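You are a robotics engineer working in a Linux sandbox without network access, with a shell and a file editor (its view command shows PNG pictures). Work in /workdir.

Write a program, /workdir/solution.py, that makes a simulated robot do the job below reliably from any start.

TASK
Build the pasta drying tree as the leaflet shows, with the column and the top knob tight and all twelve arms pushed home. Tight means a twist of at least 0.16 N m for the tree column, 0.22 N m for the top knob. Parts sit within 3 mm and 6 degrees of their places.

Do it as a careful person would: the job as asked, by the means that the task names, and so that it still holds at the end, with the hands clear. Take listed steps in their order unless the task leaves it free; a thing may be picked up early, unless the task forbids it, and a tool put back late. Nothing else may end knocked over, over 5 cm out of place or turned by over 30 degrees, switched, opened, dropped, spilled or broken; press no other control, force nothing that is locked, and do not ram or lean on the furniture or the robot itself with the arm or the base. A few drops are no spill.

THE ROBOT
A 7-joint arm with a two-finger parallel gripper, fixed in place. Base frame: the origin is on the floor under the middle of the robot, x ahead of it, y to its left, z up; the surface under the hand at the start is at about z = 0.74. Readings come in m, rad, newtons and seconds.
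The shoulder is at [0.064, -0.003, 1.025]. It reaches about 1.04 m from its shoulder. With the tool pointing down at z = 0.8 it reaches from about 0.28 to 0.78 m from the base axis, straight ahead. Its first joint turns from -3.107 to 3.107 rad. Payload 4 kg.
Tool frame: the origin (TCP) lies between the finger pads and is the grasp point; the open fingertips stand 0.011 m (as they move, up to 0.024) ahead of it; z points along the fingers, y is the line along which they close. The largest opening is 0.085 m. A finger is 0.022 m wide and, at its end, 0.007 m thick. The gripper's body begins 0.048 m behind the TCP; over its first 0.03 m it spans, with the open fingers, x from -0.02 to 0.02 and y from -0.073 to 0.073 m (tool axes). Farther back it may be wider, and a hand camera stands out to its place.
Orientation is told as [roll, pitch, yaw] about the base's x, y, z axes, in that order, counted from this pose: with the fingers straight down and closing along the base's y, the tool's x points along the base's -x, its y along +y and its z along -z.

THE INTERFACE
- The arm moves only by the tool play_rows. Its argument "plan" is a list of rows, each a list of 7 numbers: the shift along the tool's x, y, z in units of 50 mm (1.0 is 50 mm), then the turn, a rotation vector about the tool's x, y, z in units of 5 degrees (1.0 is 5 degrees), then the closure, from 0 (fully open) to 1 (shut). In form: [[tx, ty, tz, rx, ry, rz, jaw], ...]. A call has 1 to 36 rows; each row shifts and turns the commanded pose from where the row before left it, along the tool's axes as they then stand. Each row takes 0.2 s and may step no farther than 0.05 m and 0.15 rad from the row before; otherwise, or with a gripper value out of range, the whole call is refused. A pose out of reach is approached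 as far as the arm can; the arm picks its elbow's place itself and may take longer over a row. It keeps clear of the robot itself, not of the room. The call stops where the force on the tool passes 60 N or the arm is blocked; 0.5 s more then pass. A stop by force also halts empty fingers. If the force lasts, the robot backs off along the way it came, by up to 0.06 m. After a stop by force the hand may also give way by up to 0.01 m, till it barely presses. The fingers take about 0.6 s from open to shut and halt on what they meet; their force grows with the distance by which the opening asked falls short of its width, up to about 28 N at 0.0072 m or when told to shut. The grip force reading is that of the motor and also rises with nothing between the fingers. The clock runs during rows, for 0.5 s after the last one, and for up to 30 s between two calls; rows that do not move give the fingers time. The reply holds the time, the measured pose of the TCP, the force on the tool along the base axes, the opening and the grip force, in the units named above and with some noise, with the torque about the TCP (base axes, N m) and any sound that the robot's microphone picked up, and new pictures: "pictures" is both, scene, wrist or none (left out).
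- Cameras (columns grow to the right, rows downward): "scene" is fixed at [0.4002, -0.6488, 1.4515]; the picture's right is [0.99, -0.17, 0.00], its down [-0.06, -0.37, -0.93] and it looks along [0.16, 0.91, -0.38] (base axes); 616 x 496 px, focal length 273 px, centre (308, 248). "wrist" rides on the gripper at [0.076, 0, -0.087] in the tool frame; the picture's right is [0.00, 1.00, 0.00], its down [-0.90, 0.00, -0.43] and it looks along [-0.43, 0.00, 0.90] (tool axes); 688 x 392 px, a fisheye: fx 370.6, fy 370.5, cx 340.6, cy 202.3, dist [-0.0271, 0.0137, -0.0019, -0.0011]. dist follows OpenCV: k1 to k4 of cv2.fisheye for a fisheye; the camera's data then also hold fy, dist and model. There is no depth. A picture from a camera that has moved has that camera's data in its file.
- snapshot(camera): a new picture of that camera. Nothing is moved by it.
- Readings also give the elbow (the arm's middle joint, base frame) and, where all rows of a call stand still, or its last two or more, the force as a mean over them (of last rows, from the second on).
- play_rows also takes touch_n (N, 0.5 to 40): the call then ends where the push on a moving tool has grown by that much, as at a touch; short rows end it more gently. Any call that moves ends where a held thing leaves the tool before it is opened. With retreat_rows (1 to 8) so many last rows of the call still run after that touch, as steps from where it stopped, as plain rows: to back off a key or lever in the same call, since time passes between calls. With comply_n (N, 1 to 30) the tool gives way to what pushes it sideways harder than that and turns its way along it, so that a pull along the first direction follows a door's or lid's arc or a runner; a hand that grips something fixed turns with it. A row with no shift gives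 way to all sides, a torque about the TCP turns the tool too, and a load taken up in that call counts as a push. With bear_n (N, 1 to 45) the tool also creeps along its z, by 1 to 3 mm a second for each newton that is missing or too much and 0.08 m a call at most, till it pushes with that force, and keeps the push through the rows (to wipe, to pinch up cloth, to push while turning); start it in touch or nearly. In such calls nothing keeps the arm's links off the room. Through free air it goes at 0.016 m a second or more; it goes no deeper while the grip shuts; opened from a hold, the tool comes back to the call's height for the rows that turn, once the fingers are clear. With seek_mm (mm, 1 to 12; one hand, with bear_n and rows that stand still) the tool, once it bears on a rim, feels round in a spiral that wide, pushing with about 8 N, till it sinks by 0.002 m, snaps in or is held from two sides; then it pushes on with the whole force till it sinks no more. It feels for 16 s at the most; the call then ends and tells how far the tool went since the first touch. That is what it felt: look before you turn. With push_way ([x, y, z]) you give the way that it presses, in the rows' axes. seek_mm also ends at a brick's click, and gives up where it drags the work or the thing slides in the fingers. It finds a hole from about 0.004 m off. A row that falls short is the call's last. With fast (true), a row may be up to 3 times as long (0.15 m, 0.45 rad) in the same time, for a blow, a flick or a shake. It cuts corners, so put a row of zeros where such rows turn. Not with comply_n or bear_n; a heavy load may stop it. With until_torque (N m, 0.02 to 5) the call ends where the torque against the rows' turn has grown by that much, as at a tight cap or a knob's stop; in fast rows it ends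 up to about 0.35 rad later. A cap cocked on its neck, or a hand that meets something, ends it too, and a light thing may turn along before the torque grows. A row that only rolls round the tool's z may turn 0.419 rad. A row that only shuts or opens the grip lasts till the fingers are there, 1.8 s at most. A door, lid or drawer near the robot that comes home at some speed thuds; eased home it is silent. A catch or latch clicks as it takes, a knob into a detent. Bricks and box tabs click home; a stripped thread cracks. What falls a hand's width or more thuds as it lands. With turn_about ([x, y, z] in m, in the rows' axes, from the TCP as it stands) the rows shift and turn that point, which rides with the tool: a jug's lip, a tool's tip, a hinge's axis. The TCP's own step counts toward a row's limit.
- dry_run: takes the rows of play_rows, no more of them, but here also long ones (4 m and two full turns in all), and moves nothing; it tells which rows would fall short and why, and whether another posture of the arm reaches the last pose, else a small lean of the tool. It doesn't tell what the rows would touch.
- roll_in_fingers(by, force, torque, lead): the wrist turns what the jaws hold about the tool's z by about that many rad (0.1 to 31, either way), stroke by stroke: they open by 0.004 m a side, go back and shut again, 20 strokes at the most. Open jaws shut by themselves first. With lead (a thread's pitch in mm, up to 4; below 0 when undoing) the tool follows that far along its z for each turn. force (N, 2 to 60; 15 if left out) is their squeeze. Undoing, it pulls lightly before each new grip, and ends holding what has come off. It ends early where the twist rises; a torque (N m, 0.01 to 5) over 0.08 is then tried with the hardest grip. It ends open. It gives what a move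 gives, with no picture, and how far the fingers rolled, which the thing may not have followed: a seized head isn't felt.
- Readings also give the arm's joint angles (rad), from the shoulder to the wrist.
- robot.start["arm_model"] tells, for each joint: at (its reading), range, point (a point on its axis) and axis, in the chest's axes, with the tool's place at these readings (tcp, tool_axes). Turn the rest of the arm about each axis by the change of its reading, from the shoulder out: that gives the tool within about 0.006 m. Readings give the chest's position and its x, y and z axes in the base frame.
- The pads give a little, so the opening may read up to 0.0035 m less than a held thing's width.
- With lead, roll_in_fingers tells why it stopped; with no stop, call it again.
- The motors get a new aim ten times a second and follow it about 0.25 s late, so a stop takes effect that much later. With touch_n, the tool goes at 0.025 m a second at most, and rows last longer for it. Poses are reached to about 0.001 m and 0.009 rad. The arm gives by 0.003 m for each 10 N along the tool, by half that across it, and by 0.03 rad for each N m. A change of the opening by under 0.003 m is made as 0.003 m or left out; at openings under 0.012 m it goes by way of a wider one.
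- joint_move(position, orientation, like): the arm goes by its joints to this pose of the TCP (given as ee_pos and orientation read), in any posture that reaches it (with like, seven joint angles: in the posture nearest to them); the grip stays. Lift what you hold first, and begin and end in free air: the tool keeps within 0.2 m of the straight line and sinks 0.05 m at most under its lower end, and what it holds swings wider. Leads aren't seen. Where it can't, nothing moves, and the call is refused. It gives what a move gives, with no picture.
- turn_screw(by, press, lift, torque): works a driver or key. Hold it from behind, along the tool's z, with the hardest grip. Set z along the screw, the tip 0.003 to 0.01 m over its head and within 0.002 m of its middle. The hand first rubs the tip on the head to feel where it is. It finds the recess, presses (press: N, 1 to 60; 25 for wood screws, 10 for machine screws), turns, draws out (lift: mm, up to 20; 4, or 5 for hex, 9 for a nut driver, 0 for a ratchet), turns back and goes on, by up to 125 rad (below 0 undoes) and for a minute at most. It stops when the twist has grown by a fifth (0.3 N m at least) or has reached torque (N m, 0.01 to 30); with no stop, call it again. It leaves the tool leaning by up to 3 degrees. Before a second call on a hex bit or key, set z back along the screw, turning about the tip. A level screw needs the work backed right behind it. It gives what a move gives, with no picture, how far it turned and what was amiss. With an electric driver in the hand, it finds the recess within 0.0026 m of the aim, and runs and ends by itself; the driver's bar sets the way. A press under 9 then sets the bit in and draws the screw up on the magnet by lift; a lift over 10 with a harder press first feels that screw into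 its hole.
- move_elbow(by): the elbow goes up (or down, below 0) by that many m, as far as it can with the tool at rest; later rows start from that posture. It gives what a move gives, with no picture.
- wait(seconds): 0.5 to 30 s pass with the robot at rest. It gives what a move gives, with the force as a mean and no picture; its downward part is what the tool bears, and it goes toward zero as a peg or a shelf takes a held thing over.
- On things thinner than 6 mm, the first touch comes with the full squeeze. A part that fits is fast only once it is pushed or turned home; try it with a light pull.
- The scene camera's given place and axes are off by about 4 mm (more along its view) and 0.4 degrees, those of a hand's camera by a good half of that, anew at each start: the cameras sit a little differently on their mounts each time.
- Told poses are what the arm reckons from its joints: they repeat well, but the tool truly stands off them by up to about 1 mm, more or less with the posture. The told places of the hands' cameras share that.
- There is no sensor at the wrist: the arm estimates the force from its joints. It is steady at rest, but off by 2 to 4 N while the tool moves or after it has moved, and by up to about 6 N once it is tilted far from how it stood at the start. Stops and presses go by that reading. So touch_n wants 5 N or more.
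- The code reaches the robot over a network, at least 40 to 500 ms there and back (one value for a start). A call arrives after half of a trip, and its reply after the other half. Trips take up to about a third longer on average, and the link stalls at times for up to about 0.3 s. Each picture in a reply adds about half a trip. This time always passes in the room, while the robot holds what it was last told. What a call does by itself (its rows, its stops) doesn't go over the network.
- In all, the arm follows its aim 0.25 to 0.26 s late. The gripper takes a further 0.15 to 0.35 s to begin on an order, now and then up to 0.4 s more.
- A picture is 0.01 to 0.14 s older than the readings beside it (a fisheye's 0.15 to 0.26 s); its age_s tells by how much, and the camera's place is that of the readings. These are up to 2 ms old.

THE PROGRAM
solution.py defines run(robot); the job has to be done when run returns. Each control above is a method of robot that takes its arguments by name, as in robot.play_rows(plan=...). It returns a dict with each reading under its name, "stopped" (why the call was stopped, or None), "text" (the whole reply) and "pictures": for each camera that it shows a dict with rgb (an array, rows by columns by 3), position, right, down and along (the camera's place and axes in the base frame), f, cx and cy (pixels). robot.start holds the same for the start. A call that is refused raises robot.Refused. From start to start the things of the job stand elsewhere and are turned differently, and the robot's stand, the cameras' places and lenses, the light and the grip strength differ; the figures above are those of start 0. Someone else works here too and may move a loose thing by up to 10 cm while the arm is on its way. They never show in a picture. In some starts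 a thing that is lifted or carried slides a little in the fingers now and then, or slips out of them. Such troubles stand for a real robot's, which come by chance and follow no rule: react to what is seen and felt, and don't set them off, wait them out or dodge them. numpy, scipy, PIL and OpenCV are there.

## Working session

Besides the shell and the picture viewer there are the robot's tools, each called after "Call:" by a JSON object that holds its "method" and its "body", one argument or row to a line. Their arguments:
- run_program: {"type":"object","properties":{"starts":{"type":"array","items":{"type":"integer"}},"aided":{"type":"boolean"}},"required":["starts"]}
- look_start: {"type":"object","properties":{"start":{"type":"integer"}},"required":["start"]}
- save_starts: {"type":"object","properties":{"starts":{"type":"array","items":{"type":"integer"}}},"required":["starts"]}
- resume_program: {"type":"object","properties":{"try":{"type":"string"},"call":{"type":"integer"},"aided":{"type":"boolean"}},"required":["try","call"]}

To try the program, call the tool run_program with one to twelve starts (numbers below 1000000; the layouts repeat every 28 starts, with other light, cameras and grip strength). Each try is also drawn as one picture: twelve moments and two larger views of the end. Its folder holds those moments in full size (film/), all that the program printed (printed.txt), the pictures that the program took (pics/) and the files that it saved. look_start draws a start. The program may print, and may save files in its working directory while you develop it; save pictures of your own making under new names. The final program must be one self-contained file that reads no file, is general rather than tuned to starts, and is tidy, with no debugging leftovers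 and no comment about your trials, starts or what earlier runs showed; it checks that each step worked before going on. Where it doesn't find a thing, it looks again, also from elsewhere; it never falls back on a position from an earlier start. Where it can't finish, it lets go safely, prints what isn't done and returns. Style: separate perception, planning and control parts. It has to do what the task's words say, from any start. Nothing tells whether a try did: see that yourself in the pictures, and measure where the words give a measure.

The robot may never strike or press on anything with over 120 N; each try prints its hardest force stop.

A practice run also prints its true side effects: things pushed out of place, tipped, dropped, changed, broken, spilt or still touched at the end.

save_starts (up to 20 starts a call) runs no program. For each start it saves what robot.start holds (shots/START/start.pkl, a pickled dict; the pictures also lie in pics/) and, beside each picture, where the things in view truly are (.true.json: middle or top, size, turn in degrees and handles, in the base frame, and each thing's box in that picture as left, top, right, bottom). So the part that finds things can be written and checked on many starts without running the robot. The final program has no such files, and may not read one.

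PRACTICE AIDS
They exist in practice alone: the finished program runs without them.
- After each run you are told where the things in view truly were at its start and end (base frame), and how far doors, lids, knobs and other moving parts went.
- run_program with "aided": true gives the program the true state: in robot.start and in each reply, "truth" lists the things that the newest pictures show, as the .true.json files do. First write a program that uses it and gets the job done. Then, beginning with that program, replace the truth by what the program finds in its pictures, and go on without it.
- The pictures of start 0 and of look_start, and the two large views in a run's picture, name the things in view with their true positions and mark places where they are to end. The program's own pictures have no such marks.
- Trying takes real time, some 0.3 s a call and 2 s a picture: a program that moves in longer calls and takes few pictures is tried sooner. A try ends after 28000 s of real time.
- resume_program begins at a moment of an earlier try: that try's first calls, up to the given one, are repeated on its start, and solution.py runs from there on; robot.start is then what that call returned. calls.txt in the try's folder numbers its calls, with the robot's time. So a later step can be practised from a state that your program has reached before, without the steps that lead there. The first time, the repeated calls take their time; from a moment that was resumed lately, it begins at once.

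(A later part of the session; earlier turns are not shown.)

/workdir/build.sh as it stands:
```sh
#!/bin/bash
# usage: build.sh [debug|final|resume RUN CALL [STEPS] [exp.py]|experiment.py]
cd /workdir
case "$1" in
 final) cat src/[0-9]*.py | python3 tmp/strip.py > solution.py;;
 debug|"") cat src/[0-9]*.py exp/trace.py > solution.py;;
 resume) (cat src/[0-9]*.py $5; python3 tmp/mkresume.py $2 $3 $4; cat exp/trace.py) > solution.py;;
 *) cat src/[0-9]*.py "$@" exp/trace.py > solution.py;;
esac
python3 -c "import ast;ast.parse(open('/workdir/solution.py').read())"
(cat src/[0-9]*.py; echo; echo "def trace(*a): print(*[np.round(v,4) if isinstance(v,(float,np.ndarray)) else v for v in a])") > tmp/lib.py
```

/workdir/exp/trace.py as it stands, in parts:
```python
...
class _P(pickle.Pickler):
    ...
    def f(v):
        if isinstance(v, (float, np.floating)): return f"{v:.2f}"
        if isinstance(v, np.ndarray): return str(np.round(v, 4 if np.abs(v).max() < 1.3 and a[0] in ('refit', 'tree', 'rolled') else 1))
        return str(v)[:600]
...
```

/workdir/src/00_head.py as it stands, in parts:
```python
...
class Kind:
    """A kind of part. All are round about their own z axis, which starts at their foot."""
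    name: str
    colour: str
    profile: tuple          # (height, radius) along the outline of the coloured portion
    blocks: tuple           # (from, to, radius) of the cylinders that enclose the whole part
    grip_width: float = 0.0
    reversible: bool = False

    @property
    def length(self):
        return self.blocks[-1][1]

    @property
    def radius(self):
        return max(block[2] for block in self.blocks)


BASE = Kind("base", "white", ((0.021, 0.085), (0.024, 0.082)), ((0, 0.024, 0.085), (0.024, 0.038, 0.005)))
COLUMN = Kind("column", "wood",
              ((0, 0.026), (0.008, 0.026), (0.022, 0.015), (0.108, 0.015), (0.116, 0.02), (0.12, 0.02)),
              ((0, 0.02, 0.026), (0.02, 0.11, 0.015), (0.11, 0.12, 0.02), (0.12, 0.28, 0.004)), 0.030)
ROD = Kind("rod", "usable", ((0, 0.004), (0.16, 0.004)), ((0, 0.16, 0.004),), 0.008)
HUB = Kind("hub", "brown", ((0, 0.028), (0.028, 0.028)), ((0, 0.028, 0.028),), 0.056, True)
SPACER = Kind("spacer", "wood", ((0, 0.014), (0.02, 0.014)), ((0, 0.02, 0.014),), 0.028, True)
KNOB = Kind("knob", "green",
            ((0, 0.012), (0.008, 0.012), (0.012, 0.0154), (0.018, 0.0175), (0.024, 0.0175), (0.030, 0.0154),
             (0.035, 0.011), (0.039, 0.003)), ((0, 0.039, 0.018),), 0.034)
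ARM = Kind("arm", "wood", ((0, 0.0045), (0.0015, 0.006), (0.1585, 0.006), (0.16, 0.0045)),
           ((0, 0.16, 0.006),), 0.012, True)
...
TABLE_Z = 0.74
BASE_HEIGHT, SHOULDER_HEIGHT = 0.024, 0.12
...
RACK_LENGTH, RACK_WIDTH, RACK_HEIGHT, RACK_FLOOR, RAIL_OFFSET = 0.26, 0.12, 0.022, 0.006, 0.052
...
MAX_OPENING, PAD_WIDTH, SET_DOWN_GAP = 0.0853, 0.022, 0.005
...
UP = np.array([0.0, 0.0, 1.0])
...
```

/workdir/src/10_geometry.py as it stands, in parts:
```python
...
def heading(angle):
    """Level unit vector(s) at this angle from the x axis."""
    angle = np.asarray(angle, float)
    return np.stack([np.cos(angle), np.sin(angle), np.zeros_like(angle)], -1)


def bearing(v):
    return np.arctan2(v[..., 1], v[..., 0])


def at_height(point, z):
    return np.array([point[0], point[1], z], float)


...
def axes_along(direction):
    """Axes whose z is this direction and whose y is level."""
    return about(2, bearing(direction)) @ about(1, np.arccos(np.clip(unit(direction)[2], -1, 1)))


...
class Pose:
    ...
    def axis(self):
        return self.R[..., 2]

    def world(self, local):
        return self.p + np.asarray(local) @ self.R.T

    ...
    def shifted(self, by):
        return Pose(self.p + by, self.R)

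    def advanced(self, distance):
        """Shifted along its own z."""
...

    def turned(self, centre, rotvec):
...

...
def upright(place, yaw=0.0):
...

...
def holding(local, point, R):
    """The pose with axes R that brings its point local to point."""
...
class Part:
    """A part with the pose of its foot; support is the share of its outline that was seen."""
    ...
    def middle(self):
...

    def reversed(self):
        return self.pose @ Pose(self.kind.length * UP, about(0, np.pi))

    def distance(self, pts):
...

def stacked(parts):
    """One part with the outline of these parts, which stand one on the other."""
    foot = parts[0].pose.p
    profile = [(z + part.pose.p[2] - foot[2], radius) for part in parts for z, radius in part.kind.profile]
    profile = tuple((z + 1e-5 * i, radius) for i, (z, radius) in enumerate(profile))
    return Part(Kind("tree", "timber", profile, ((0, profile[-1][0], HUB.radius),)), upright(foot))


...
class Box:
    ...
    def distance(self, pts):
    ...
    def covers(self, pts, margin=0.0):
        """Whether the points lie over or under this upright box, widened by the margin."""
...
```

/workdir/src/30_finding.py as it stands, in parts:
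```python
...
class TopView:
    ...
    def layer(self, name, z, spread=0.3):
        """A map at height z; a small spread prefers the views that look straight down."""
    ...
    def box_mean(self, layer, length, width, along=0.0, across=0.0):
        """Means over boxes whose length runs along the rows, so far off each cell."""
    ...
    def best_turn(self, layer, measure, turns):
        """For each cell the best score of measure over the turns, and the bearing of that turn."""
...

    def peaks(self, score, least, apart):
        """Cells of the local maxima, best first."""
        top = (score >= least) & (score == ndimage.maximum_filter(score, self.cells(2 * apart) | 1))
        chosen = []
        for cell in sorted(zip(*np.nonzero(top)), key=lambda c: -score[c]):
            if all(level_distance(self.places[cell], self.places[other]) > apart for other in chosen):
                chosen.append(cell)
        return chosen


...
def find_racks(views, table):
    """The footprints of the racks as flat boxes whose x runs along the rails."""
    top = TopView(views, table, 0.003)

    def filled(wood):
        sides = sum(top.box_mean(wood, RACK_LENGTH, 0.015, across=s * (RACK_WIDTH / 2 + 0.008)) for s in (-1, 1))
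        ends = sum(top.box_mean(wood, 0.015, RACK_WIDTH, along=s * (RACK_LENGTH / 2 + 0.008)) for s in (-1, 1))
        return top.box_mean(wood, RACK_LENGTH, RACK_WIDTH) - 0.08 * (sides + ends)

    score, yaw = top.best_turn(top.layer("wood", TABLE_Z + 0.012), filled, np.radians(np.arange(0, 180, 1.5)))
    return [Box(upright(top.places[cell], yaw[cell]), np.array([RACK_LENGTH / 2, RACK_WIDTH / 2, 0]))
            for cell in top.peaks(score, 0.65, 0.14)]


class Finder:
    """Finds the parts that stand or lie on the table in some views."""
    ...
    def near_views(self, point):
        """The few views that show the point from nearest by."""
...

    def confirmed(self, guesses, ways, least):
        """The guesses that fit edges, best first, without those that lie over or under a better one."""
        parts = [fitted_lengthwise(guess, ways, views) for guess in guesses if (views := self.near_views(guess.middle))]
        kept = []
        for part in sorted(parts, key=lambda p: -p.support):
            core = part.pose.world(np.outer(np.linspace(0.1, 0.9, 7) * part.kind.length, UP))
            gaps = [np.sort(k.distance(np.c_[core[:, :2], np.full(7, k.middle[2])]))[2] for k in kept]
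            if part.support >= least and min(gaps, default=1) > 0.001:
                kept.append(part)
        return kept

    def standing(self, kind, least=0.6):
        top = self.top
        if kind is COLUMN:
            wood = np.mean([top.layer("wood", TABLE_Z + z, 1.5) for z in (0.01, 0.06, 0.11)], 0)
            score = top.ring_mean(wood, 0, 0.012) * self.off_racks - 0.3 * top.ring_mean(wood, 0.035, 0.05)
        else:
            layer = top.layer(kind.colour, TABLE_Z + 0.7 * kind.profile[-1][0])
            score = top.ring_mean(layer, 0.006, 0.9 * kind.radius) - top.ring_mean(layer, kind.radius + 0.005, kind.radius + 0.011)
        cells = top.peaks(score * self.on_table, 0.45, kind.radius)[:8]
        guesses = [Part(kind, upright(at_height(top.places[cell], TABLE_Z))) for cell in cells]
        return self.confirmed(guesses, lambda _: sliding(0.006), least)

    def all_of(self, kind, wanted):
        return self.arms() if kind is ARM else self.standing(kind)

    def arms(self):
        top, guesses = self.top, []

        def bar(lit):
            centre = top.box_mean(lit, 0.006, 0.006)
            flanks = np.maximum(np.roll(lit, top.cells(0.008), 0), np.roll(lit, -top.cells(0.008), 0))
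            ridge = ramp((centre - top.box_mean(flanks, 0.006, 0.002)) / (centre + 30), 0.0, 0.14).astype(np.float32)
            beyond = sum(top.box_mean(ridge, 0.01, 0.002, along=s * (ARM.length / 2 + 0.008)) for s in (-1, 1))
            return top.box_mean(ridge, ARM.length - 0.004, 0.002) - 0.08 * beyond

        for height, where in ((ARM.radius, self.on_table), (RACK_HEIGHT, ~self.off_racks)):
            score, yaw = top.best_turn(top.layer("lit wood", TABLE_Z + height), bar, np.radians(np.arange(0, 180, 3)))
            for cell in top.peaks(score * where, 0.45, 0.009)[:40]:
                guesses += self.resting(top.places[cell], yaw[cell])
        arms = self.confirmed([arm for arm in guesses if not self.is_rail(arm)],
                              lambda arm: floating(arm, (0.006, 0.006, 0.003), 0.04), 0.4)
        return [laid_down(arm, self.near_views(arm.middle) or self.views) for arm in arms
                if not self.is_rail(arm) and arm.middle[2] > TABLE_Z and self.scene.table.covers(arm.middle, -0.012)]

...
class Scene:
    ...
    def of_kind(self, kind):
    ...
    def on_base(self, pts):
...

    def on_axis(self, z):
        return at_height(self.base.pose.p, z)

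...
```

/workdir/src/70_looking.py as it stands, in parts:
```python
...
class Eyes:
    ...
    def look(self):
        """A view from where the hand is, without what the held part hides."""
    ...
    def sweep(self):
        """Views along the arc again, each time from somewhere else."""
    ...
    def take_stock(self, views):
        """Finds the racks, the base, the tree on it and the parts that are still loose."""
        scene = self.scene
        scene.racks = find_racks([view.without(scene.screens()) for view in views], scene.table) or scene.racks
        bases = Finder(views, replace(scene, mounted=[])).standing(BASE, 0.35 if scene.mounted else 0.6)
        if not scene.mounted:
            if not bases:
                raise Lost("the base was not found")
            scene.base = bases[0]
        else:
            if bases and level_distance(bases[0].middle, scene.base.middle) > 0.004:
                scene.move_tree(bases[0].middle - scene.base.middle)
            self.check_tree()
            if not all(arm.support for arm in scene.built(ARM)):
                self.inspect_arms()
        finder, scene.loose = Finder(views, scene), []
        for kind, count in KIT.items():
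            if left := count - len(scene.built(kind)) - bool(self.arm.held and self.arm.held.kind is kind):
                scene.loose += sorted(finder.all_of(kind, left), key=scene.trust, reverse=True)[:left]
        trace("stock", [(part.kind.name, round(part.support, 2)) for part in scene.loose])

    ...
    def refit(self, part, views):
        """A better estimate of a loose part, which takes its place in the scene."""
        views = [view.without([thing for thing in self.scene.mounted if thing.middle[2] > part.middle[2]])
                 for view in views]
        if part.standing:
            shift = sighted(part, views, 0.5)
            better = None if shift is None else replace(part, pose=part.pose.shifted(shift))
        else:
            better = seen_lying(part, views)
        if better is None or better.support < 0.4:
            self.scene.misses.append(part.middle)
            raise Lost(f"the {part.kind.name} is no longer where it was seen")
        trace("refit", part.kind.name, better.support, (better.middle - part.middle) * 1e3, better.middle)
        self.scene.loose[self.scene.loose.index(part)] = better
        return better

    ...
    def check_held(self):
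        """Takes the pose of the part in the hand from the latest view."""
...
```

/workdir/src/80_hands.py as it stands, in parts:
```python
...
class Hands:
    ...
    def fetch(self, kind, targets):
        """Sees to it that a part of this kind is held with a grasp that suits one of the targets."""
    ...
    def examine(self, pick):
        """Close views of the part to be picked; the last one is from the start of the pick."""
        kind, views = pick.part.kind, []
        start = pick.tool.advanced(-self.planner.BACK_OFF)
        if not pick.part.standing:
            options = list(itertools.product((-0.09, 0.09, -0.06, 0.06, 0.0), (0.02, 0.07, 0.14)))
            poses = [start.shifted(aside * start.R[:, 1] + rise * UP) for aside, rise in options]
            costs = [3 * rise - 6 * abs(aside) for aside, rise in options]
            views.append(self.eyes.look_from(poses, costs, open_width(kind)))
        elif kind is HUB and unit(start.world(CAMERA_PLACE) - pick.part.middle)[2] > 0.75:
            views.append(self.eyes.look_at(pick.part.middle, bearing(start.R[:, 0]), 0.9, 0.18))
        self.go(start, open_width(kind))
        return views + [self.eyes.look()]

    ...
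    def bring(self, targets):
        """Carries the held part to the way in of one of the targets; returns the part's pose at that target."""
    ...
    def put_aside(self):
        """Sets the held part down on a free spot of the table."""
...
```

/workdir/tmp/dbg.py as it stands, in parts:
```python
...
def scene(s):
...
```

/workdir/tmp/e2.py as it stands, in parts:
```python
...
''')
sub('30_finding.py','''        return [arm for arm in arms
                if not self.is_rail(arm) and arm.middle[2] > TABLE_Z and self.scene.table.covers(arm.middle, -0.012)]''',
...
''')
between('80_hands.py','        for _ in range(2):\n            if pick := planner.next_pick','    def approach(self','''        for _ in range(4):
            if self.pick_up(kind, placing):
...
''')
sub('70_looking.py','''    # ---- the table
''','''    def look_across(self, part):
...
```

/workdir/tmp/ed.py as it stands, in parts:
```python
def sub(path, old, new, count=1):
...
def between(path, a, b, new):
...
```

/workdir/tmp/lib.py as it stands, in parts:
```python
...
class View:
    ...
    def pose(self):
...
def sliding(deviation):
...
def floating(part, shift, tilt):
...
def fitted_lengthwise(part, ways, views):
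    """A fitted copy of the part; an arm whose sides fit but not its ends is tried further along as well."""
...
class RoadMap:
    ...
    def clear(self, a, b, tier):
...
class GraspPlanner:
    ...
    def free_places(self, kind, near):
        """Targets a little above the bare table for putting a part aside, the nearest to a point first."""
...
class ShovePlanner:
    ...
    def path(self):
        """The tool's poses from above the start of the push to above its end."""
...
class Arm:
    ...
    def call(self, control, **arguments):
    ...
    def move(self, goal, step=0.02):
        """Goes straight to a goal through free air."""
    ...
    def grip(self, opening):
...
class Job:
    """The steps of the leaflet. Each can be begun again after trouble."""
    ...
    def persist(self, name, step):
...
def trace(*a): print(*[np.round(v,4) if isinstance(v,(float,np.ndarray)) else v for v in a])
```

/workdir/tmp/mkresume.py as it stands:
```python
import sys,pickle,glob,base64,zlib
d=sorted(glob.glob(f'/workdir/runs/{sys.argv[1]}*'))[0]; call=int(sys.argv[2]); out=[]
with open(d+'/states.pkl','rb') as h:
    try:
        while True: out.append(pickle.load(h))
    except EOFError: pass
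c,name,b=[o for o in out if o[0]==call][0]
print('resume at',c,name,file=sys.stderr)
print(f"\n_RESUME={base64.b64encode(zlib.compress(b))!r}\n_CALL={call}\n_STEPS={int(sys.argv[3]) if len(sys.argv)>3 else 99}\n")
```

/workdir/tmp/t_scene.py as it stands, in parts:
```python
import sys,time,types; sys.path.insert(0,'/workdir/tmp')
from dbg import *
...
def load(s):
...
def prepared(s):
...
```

```bash
cd /workdir && cat > tmp/e3.py <<'E'
import sys; sys.path.insert(0,'/workdir/tmp')
from ed import *
sub('00_head.py','''    reversible: bool = False

''','''    reversible: bool = False
    slope: float = 0.0      # how its axis rises when it lies on its side

''')
sub('00_head.py','''(0.12, 0.28, 0.004)), 0.030)''','''(0.12, 0.28, 0.004)), 0.030, False, -0.06)''')
sub('00_head.py','''((0, 0.039, 0.018),), 0.034)''','''((0, 0.039, 0.018),), 0.034, False, 0.29)''')
sub('10_geometry.py','''    def reversed(self):''','''    @property
    def plumb(self):
        return self.pose.axis[2] > 0.9999

    def reversed(self):''')
sub('10_geometry.py','''def stacked(parts):''','''def lying(kind, ground, yaw):
    """A part on its side, with the middle of its coloured portion over this point of the ground."""
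    heights, radii = np.array(kind.profile).T
    centre = heights[-1] / 2
    rise = np.max(radii * np.cos(kind.slope) - (heights - centre) * np.sin(kind.slope))
    return Part(kind, holding(centre * UP, ground + rise * UP, axes_along(heading(yaw) + np.tan(kind.slope) * UP)))


def stacked(parts):''')
sub('30_finding.py','''    def peaks(self, score, least, apart):''','''    def rectangles(self, layer, length, width, step):
        """For each cell how well a rectangle round it is filled and its rim is empty, and its bearing."""
        def filled(turned):
            sides = sum(self.box_mean(turned, length, 0.015, across=s * (width / 2 + 0.008)) for s in (-1, 1))
            ends = sum(self.box_mean(turned, 0.015, width, along=s * (length / 2 + 0.008)) for s in (-1, 1))
            return self.box_mean(turned, length, width) - 0.08 * (sides + ends)

        return self.best_turn(layer, filled, np.radians(np.arange(0, 180, step)))

    def peaks(self, score, least, apart):''')
between('30_finding.py','''
    def filled(wood):''','''    return [Box(upright(top.places[cell], yaw[cell])''','''    score, yaw = top.rectangles(top.layer("wood", TABLE_Z + 0.012), RACK_LENGTH, RACK_WIDTH, 1.5)
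''')
between('30_finding.py','    def confirmed(self','    def standing(self','''    def confirmed(self, guesses, ways, least):
        """The guesses that fit edges."""
        parts = [fitted_lengthwise(guess, ways, views) for guess in guesses if (views := self.near_views(guess.middle))]
        return self.distinct([part for part in parts if part.support >= least])

    @staticmethod
    def distinct(parts):
        """The parts, best first, without those that lie over or under a better one."""
        kept = []
        for part in sorted(parts, key=lambda p: -p.support):
            core = part.pose.world(np.outer(np.linspace(0.1, 0.9, 7) * part.kind.profile[-1][0], UP))
            gaps = [np.sort(k.distance(np.c_[core[:, :2], np.full(7, k.middle[2])]))[2] for k in kept]
            if min(gaps, default=1) > 0.001:
                kept.append(part)
        return kept

''')
sub('30_finding.py','''        guesses = [Part(kind, upright(at_height(top.places[cell], TABLE_Z))) for cell in cells]
        return self.confirmed(guesses, lambda _: sliding(0.006), least)

    def all_of(self, kind, wanted):
        return self.arms() if kind is ARM else self.standing(kind)
''','''        guesses = [Part(kind, upright(at_height(top.places[cell], TABLE_Z))) for cell in cells]
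        return self.confirmed(guesses, lambda _: sliding(0.006), least)

    def strays(self, kind):
        """Parts that have fallen: they may lie on their side, lean on something, or stand on a rack or the base."""
        top, width = self.top, 2 * np.median([radius for _, radius in kind.profile])
        score, yaw = top.rectangles(top.layer(kind.colour, TABLE_Z + width / 2), kind.profile[-1][0], width, 6)
        cells = top.peaks(score * self.on_table * (self.off_racks | (kind.colour != "wood")), 0.45, width)[:5]
        raised, tipped = [], []
        for cell in cells:
            ground = self.scene.ground(top.places[cell])
            raised += [Part(kind, upright(ground))]
            tipped += [lying(kind, ground, yaw[cell] + k * np.pi / 4) for k in range(4 if kind.reversible else 8)]
        tipped = self.confirmed(raised + tipped, lambda part: floating(part, (0.006, 0.006, 0.003), 0.12), 0.55)
        return (self.confirmed(raised, lambda _: sliding(0.006), 0.6)
                + [replace(part, support=part.support - 0.07) for part in tipped])

    def all_of(self, kind, wanted):
        if kind is ARM:
            return self.arms()
        parts = self.standing(kind)
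        sure = sum(part.support > (0.8 if kind.colour == "wood" else 0.95) for part in parts)
        return parts if sure >= wanted else self.distinct(parts + self.strays(kind))
''')
sub('30_finding.py','''    def on_axis(self, z):''','''    def ground(self, point):
        """The point under this one on which a part would rest."""
        on_rack = any(rack.covers(point) for rack in self.racks)
        return at_height(point, TABLE_Z + (BASE_HEIGHT if self.on_base(point[None])[0] else RACK_FLOOR * on_rack))

    def on_axis(self, z):''')
sub('70_looking.py','''        if part.standing:
            shift''','''        if part.plumb:
            shift''')
sub('80_hands.py','''        if not pick.part.standing:
            options''','''        if not pick.part.plumb:
            options''')
sub('70_looking.py','''[(part.kind.name, round(part.support, 2)) for part in scene.loose])''','''' '.join(f"{part.kind.name[0]}{part.support:.2f}" + ('' if part.plumb or part.kind is ARM else f'{part.middle.round(3)}{part.pose.axis.round(2)}') for part in scene.loose))''')
E
python3 tmp/e3.py && cat > exp/x_drop.py <<'E'


def _drop(self, kind, height, tip):
    h, arm, pl = self.hands, self.arm, self.planner
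    places = pl.free_places(kind, self.scene.of_kind(kind)[0].middle)
    h.fetch(kind, places)
    frame = h.bring(places)
    tool = (frame @ arm.held.grasp).shifted(height * UP + 0.03 * UP)
    arm.move(tool)
    part = arm.load()
    sign = 1 if tool.turned(part.middle, 0.3 * tool.R[:, 1]).axis[2] < tool.turned(part.middle, -0.3 * tool.R[:, 1]).axis[2] else -1
    arm.move(tool.turned(part.pose.advanced(kind.profile[-1][0] / 2).p, sign * tip * tool.R[:, 1]))
    trace("DROP", kind.name, arm.load().middle, arm.load().pose.axis)
    arm.held = None
    arm.grip(MAX_OPENING)
    arm.call("wait", seconds=3)
    arm.move(arm.aim.shifted(0.1 * UP))
    self.eyes.take_stock(self.eyes.sweep())

def _again(self, kind):
    h, pl = self.hands, self.planner
    strays = [p for p in self.scene.of_kind(kind) if not p.plumb]
    if strays:
        others = [p for p in self.scene.of_kind(kind) if p is not strays[0]]
        for p in others: self.scene.misses += [p.middle] * 3
        h.fetch(kind, pl.free_places(kind, strays[0].middle))
        self.eyes.look(); self.eyes.check_held()
        h.put_aside()
        self.scene.misses.clear()

def _steps(self):
    yield "survey", self.eyes.survey
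    yield "free", self.free_arms
    for kind, height, tip in ((HUB, 0.03, 1.3), (SPACER, 0.03, 1.3), (KNOB, 0.1, 0.3), (COLUMN, 0.03, 0.5)):
        yield "drop " + kind.name, functools.partial(_drop, self, kind, height, tip)
    for kind in (HUB, SPACER, KNOB, COLUMN):
        yield "again " + kind.name, functools.partial(_again, self, kind)
    yield "last", lambda: self.eyes.take_stock(self.eyes.sweep())
Job.steps = _steps
Job.ATTEMPTS = 2
Job.work = lambda self: [self.persist(*s) for s in self.left]
E
./build.sh exp/x_drop.py && python3 tmp/t_scene.py "[0,5]" && cat > tmp/t_i.py <<'E'
import sys,time; sys.path.insert(0,'/workdir/tmp')
from dbg import *
import t_scene
lib.trace=lambda *a:None
for s in (0,3,5,9):
    vs,th,sc=t_scene.prepared(s); f=Finder(vs,sc); sc.base=f.standing(BASE)[0]
    for k in (COLUMN,HUB,SPACER,KNOB):
        t0=time.time(); ps=f.distinct(f.standing(k)+f.strays(k)); print(s,k.name,'%.1fs'%(time.time()-t0),[(round(p.support,2),round(p.pose.axis[2],2)) for p in ps])
E
python3 tmp/t_i.py | sed 's/np.float64//g'
```

```text
0 3s 10s racks 2 16 [1.3 0.9 2. ]  b1:98 c1:94 h3:100,100,98 s3:95,91,91 k1:100 a12:69,67,66
5 2s 7s racks 2 16 [0.6 0.9 0.8]  b1:91 c1:86 h3:100,100,99 s3:96,95,92 k1:100 a12:77,66,64
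0 column 2.4s [(0.95, (1.0))]
0 hub 1.8s [(1.0, (1.0)), (1.0, (1.0)), (0.98, (1.0))]
0 spacer 1.7s [(0.95, (1.0)), (0.91, (1.0)), (0.91, (1.0))]
0 knob 1.6s [(1.0, (1.0))]
3 column 2.9s [(0.94, (1.0))]
3 hub 1.5s [(1.0, (1.0)), (1.0, (1.0)), (0.99, (1.0))]
3 spacer 1.6s [(0.94, (1.0)), (0.91, (1.0)), (0.87, (1.0))]
3 knob 1.4s [(1.0, (1.0))]
5 column 2.1s [(0.86, (1.0))]
5 hub 1.0s [(1.0, (1.0)), (1.0, (1.0)), (0.99, (1.0))]
5 spacer 1.2s [(0.96, (1.0)), (0.95, (1.0)), (0.92, (1.0))]
5 knob 0.8s [(1.0, (1.0))]
9 column 1.9s [(0.96, (1.0))]
9 hub 1.0s [(0.98, (1.0)), (0.98, (1.0)), (0.81, (1.0))]
9 spacer 1.1s [(0.95, (1.0)), (0.94, (1.0)), (0.94, (1.0)), (0.59, (0.01))]
9 knob 1.0s [(1.0, (1.0))]
```

Call:
{"method": "run_program", "body": {
  "starts": [5,3],
  "aided": true
}}

```text
start 5: the program ran to its end; ended at 587 s after 239 calls; force stops 0; side effects: none; picture: runs/043_start5/film.png
truly, at the start (base frame, m): marble base middle [0.447, 0.065, 0.759], turned 3.0 degrees; arm hub middle [0.352, 0.606, 0.754], turned 86.0 degrees; tree spacer middle [0.633, 0.003, 0.75], turned -98.0 degrees; drying arm middle [0.654, 0.354, 0.759], turned 0.0 degrees; drying arm middle [0.413, 0.483, 0.746], turned -2.0 degrees; drying arm middle [0.577, 0.396, 0.762], turned 3.0 degrees; drying arm middle [0.585, 0.537, 0.746], turned -176.0 degrees; arm hub middle [0.407, 0.384, 0.754], turned 86.0 degrees; tree spacer middle [0.363, -0.276, 0.75], turned -80.0 degrees; drying arm middle [0.719, 0.197, 0.746], turned 95.0 degrees; drying arm middle [0.494, 0.262, 0.746], turned 82.0 degrees; drying arm middle [0.394, -0.065, 0.746], turned 165.0 degrees; drying arm middle [0.538, -0.21, 0.752], turned -83.0 degrees; arm hub middle [0.426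, 0.255, 0.754], turned -115.0 degrees; tree spacer middle [0.616, -0.078, 0.75], turned 5.0 degrees; drying arm middle [0.693, -0.074, 0.746], turned -106.0 degrees
truly, at the end (base frame, m): 
Not done: survey; free; drop hub; drop spacer; drop knob; drop column; again hub; again spacer; again knob; again column; last.

start 3: the program ran to its end; ended at 501 s after 213 calls; force stops 0; side effects: none; picture: runs/043_start3/film.png
truly, at the start (base frame, m): marble base middle [0.424, 0.325, 0.759], turned -38.0 degrees; arm hub middle [0.162, 0.475, 0.754], turned -94.0 degrees; tree spacer middle [0.403, 0.138, 0.75], turned -64.0 degrees; drying arm middle [0.235, 0.648, 0.762], turned 46.0 degrees; drying arm middle [0.266, 0.618, 0.762], turned 46.0 degrees; drying arm middle [0.17, 0.711, 0.746], turned -3.0 degrees; drying arm middle [0.328, 0.557, 0.762], turned 46.0 degrees; arm hub middle [0.095, 0.604, 0.754], turned 33.0 degrees; tree spacer middle [0.604, -0.071, 0.75], turned -112.0 degrees; drying arm middle [0.199, 0.404, 0.746], turned -136.0 degrees; drying arm middle [0.389, 0.498, 0.762], turned 46.0 degrees; drying arm middle [0.521, 0.009, 0.746], turned 124.0 degrees; drying arm middle [0.735, 0.21, 0.762], turned -117.0 degrees; arm hub middle [0.546, 0.241, 0.754], turned -125.0 degrees; tree spacer middle [0.628, 0.289, 0.75], turned -159.0 degrees; drying arm middle [0.77, 0.145, 0.762], turned 56.0 degrees
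truly, at the end (base frame, m): 
Trouble while again column: the column has left the fingers.
Not done: survey; free; drop hub; drop spacer; drop knob; drop column; again hub; again spacer; again knob; again column; last.
```

```bash
cd /workdir; for s in 5 3; do cut -c1-260 runs/043_start$s/trace.txt; echo; done
```

```text
[0 0s c0] STEP survey
[17 32s c0] stock c0.84 h1.00 h1.00 h0.99 s0.96 s0.93 s0.92 k1.00 a1.00 a0.99 a0.98 a0.98 a0.97 a0.97 a0.97 a0.96 a0.84 a0.78 a0.65 a0.64
[29 75s c17] stock c0.94 h1.00 h1.00 h1.00 s0.95 s0.93 s0.92 k1.00 a1.00 a0.99 a0.98 a0.98 a0.97 a0.96 a0.96 a0.95 a0.92 a0.77 a0.69 a0.65
[29 75s c17] STEP free
[34 98s c30] refit arm 0.54 [ 0.5024 -0.9412  0.    ] [ 0.5374 -0.2101  0.752 ]
[34 98s c30] shove [ 0.5 -0.2  0.8] [ 0.5 -0.3  0.8] [-0.  0.  0.] [-1.  -0.1  0.  -0.1  1.   0.  -0.   0.  -1. ]
[41 120s c31] shoved [ 0.6 -0.5  0.2] [ 1.6  0.2 -0.2]
[64 161s c32] stock c0.89 h1.00 h1.00 h0.98 s0.96 s0.94 s0.94 k1.00 a0.99 a0.99 a0.98 a0.97 a0.96 a0.96 a0.96 a0.91 a0.88 a0.72 a0.70 a0.46
[64 161s c32] STEP drop hub
[64 161s c32] pick hub 1.51 lean 0.65 [ 6.7  0.  26.6]
[68 189s c48]    sighted hub 0.90 [-1.   2.8 -0.2]
[68 189s c48] refit hub 0.98 [-0.1194 -0.8626  0.    ] [0.424  0.2545 0.754 ]
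[68 189s c48]    anew 1.52 lean 0.65 [ 6.7  0.  26.6]
[68 189s c48]    yaw 19.78 0.40 64.78
[76 210s c49] DROP hub [ 0.4 -0.4  0.8] [-0.3 -0.9  0.3]
[104 262s c50] stock c0.86 h1.00 h1.00 h0.99 s0.96 s0.95 s0.93 k1.00 a1.00 a0.99 a0.99 a0.98 a0.98 a0.96 a0.94 a0.88 a0.86 a0.71 a0.66 a0.64
[104 262s c50] STEP drop spacer
[104 262s c50] pick spacer 1.51 lean 0.65 [ 9.   0.  29.7]
[107 282s c62]    sighted spacer 1.00 [-0.2  1.8 -0.1]
[107 282s c62] refit spacer 0.96 [0.1672 0.066  0.    ] [0.6312 0.0037 0.75  ]
[107 282s c62]    anew 1.52 lean 0.65 [ 9.   0.  29.7]
[114 302s c64] DROP spacer [0.3 0.5 0.8] [-0.7  0.7  0.3]
[134 336s c64] stock c0.93 h1.00 h1.00 h1.00 s0.98 s0.92 s0.90 k1.00 a1.00 a0.99 a0.99 a0.99 a0.95 a0.95 a0.94 a0.90 a0.89 a0.78 a0.77 a0.67
[134 336s c64] STEP drop knob
[134 336s c64] pick knob 1.60 lean 0.00 [-0.   0.  32.4]
[137 350s c74]    sighted knob 0.97 [-0.   1.4 -1.2]
[137 350s c74] refit knob 1.00 [0.2871 0.1441 0.    ] [ 0.3197 -0.3841  0.7595]
[137 350s c74]    anew 1.60 lean 0.00 [-0.   0.  32.4]
[144 368s c74] DROP knob [0.7 0.2 0.9] [ 0.1 -0.3  1. ]
[145 369s c74]    ! play_rows heard: thud
[163 401s c75] stock c0.81 h1.00 h1.00 h0.99 s1.00 s0.93 s0.90 a1.00 a1.00 a0.99 a0.98 a0.98 a0.94 a0.94 a0.92 a0.87 a0.73 a0.73 a0.58
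[163 401s c75] STEP drop column
[163 401s c75] pick column 1.55 lean 0.85 [ 8.8  0.  70.7]
[165 417s c85]    sighted column 0.73 [0.3 0.4 0.4]
[165 417s c85] refit column 0.81 [-0.2831 -0.0715  0.    ] [0.5853 0.1388 0.88  ]
[165 417s c85]    anew 1.55 lean 0.85 [ 8.8  0.  70.7]
[172 434s c85] DROP column [ 0.4 -0.5  0.9] [0.5 0.  0.9]
[191 467s c85] stock c0.91[ 0.485 -0.54   0.758][ 1.    0.   -0.09] h1.00 h1.00 h0.95 s0.97 s0.95 s0.92 k0.88[0.579 0.186 0.757][-0.47  0.86  0.21] a0.99 a0.98 a0.98 a0.98 a0.94 a0.93 a0.92 a0.91 a0.88 a0.79 a0.73 a0.65
[191 467s c85] STEP again hub
[191 467s c85] STEP again spacer
[191 467s c85] STEP again knob
[191 467s c85] pick knob 1.19 lean 0.80 [11.   0.  31.1]
[195 486s c97] refit knob 0.84 [-0.5528 -0.4751 -1.2073] [0.5787 0.1855 0.7556]
[195 486s c97]    anew 1.20 lean 0.80 [11.   0.  31.1]
[200 495s c97] held knob 0.36 0.79 foot [-0.6  1.3 -0.4] tip -0.01 33.30
[206 509s c98] STEP again column
[206 509s c98] pick column 1.13 lean 1.05 [11.6  0.  81.8]
[210 518s c99] refit column 0.85 [ 0.3 -1.1 -1.7] [ 0.485  -0.5407  0.7567]
[210 518s c99]    anew 0.64 lean 1.05 [11.6  0.  66.8]
[215 528s c99] held column 0.70 0.89 foot [-0.8 -0.1 -0.2] tip 0.20 30.40
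[221 543s c99] STEP last
[237 572s c100] stock c1.00 h1.00 h1.00 h0.99 s0.98 s0.94 s0.94 k1.00 a0.99 a0.98 a0.98 a0.97 a0.92 a0.91 a0.90 a0.90 a0.78 a0.71 a0.62 a0.52

[0 0s c0] STEP survey
[16 30s c0] stock c0.95 h1.00 h1.00 h0.98 s0.95 s0.94 s0.87 k1.00 a1.00 a0.99 a0.99 a0.98 a0.90 a0.85 a0.82 a0.80 a0.79 a0.77 a0.71 a0.66
[28 69s c17] stock c0.94 h1.00 h1.00 h0.84 s0.95 s0.94 s0.84 k1.00 a0.99 a0.99 a0.99 a0.99 a0.96 a0.86 a0.86 a0.80 a0.78 a0.76 a0.74 a0.63
[28 69s c17] STEP free
[33 95s c33] refit arm 1.00 [-0.7164 -0.5093  0.    ] [ 0.8837 -0.0094  0.746 ]
[38 106s c35] refit arm 1.00 [0.069  0.1403 0.    ] [ 0.8837 -0.0093  0.746 ]
[43 117s c38] refit arm 1.00 [-0.0785 -0.1444  0.    ] [ 0.8837 -0.0094  0.746 ]
[48 128s c40] refit arm 1.00 [0.0517 0.3063 0.    ] [ 0.8837 -0.0091  0.746 ]
[48 128s c40] STEP drop hub
[48 128s c40] pick hub 1.52 lean 0.65 [ 6.7  0.  26.6]
[50 135s c41]    sighted hub 0.96 [ 0.2  2.2 -0.6]
[50 135s c41] refit hub 0.84 [-0.1182  0.0936  0.    ] [0.5461 0.2407 0.754 ]
[50 135s c41]    anew 1.52 lean 0.65 [ 6.7  0.  26.6]
[50 135s c41]    yaw 39.68 0.40 54.68
[58 150s c42] DROP hub [0.6 0.2 0.8] [-0.1  1.   0.3]
[76 178s c42] stock c0.93 h1.00 h0.98 h0.98 s0.90 s0.85[ 0.607 -0.071  0.749][-0.19  0.04  0.98] s0.72 k1.00 a1.00 a0.99 a0.98 a0.96 a0.93 a0.86 a0.83 a0.81 a0.78 a0.75 a0.70 a0.65
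[76 178s c42] STEP drop spacer
[76 178s c42] pick spacer 1.52 lean 0.65 [ 9.   0.  29.7]
[78 196s c56]    sighted spacer 1.00 [ 0.5  1.6 -0.3]
[78 196s c56] refit spacer 0.90 [-0.3954 -0.1384  0.    ] [0.4035 0.1376 0.75  ]
[78 196s c56]    anew 1.52 lean 0.65 [ 9.   0.  29.7]
[85 211s c56] DROP spacer [0.5 0.1 0.8] [0.5 0.8 0.3]
[103 242s c57] stock c0.94 h1.00 h1.00 h0.99 s0.97 s0.93 s0.82 k1.00 a0.98 a0.98 a0.97 a0.96 a0.92 a0.85 a0.82 a0.82 a0.78 a0.74 a0.69 a0.69
[103 242s c57] STEP drop knob
[103 242s c57] pick knob 1.47 lean 0.25 [ 3.8  0.  32.8]
[105 263s c70]    sighted knob 0.94 [ 0.3  1.8 -0.8]
[105 263s c70] refit knob 1.00 [0.3559 0.7202 0.    ] [ 0.8016 -0.1315  0.7595]
[105 263s c70]    anew 1.47 lean 0.25 [ 3.8  0.  32.8]
[113 283s c71] DROP knob [-0.1  0.7  0.9] [-0.3  0.2  1. ]
[114 285s c71]    ! play_rows heard: thud
[116 290s c71]    ! play_rows out of reach, approached as far as the arm can: row 5 (row 5: joint 4 at its end (1 is at the shoulder)
[131 310s c71] stock c0.94 h1.00 h0.96 h0.96 s0.88 s0.84 s0.72 k1.00 a1.00 a0.99 a0.98 a0.95 a0.84 a0.81 a0.78 a0.76 a0.74 a0.71 a0.70 a0.68
[131 310s c71] STEP drop column
[131 310s c71] pick column 1.55 lean 0.85 [ 8.8  0.  70.7]
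[133 327s c85]    sighted column 0.85 [ 3.5 -0.4 -0.1]
[133 327s c85] refit column 0.94 [-2.7 -1.6  0. ] [0.5853 0.46   0.88  ]
[133 327s c85]    anew 1.55 lean 0.85 [ 8.8  0.  70.7]
[140 339s c85] DROP column [0.6 0.4 0.9] [-0.1  0.5  0.9]
[158 369s c85] stock c0.88[0.525 0.499 0.757][-0.01  1.   -0.08] h1.00 h0.99 h0.97 s0.92 s0.84 s0.78 k1.00 a0.99 a0.98 a0.97 a0.95 a0.92 a0.85 a0.84 a0.83 a0.73 a0.73 a0.72 a0.66
[158 369s c85] STEP again hub
[158 369s c85] STEP again spacer
[158 369s c85] STEP again knob
[158 369s c85] STEP again column
[158 369s c85] pick column 0.65 lean 1.05 [11.6  0.  66.8]
[162 390s c99] refit column 0.89 [ 0.0185 -0.1519  0.2044] [0.5254 0.4993 0.7574]
[162 390s c99]    anew 0.50 lean 1.05 [11.6  0.  66.8]
[166 397s c99]    ! play_rows stopped in row 5: the held thing left the tool
[166 397s c99] TROUBLE the column has left the fingers
[180 418s c99] stock c0.91[0.584 0.504 0.759][-0.16  0.98 -0.08] h0.99 h0.97 h0.96 s0.89 s0.83[ 0.607 -0.071  0.749][-0.18  0.04  0.98] s0.71 k1.00 a1.00 a1.00 a0.99 a0.96 a0.95 a0.83 a0.82 a0.81 a0.77 a0.76 a0.72 a0.63
[180 418s c99] pick column 0.59 lean 1.05 [11.6  0.  66.8]
[185 440s c112] refit column 0.88 [-0.1534  0.2124 -0.9271] [0.5842 0.5045 0.7577]
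[185 440s c112]    anew 0.83 lean 1.05 [11.6  0.  66.8]
[190 448s c112] held column 0.81 0.99 foot [-0.3 -0.3 -0.1] tip 0.12 30.70
[197 464s c113] STEP last
[211 486s c113] stock c0.93 h1.00 h1.00 h0.99 s0.96 s0.94 s0.83 k0.99 a0.99 a0.98 a0.98 a0.98 a0.91 a0.86 a0.84 a0.82 a0.79 a0.78 a0.67 a0.62
```

```bash
cd /workdir; ls; ls src tmp exp; wc -l src/*.py; cat build.sh
```

```text
build.sh
exp
pics
runs
shots
solution.py
src
start0
tmp
exp:
calib.py
common.py
e1.py
e10.py
e11.py
e12.py
e13.py
e14.py
e15.py
e16.py
e17.py
e18.py
e19.py
e2.py
e20.py
e3.py
e4.py
e5.py
e6.py
e7.py
e8.py
e9.py
survey.py
trace.py
x_drop.py

src:
00_head.py
10_geometry.py
20_views.py
30_finding.py
40_planning.py
50_grasps.py
60_control.py
70_looking.py
80_hands.py
90_job.py

tmp:
a.png
b.png
data.py
dbg.py
e1.py
e2.py
e3.py
ed.py
explib.py
geo.py
lib.py
mkresume.py
mont.py
mosaic.py
rundbg.py
scene0.pkl
scene1.pkl
scene10.pkl
scene11.pkl
scene12.pkl
scene13.pkl
scene2.pkl
scene3.pkl
scene4.pkl
scene5.pkl
scene6.pkl
scene7.pkl
scene8.pkl
scene9.pkl
src_041
t_7.py
t_a.py
t_b.py
t_c.py
t_cal.py
t_cal2.py
t_cal3.py
t_col.py
t_conf.py
t_corner.py
t_d.py
t_e.py
t_f.py
t_feas.py
t_feas2.py
t_g.py
t_h.py
t_hand.py
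t_held.py
t_held2.py
t_holes.py
t_holes2.py
t_i.py
t_ins.py
t_prof.py
t_scene.py
t_shove.py
t_stuck.py
t_vis.py
t_w.py
    94 src/00_head.py
   250 src/10_geometry.py
   438 src/20_views.py
   315 src/30_finding.py
   200 src/40_planning.py
   363 src/50_grasps.py
   159 src/60_control.py
   279 src/70_looking.py
   344 src/80_hands.py
   172 src/90_job.py
  2614 total
#!/bin/bash
# usage: build.sh [debug|final|resume RUN CALL [STEPS] [exp.py]|experiment.py]
cd /workdir
case "$1" in
 final) cat src/[0-9]*.py | python3 tmp/strip.py > solution.py;;
 debug|"") cat src/[0-9]*.py exp/trace.py > solution.py;;
 resume) (cat src/[0-9]*.py $5; python3 tmp/mkresume.py $2 $3 $4; cat exp/trace.py) > solution.py;;
 *) cat src/[0-9]*.py "$@" exp/trace.py > solution.py;;
esac
python3 -c "import ast;ast.parse(open('/workdir/solution.py').read())"
(cat src/[0-9]*.py; echo; echo "def trace(*a): print(*[np.round(v,4) if isinstance(v,(float,np.ndarray)) else v for v in a])") > tmp/lib.py
```

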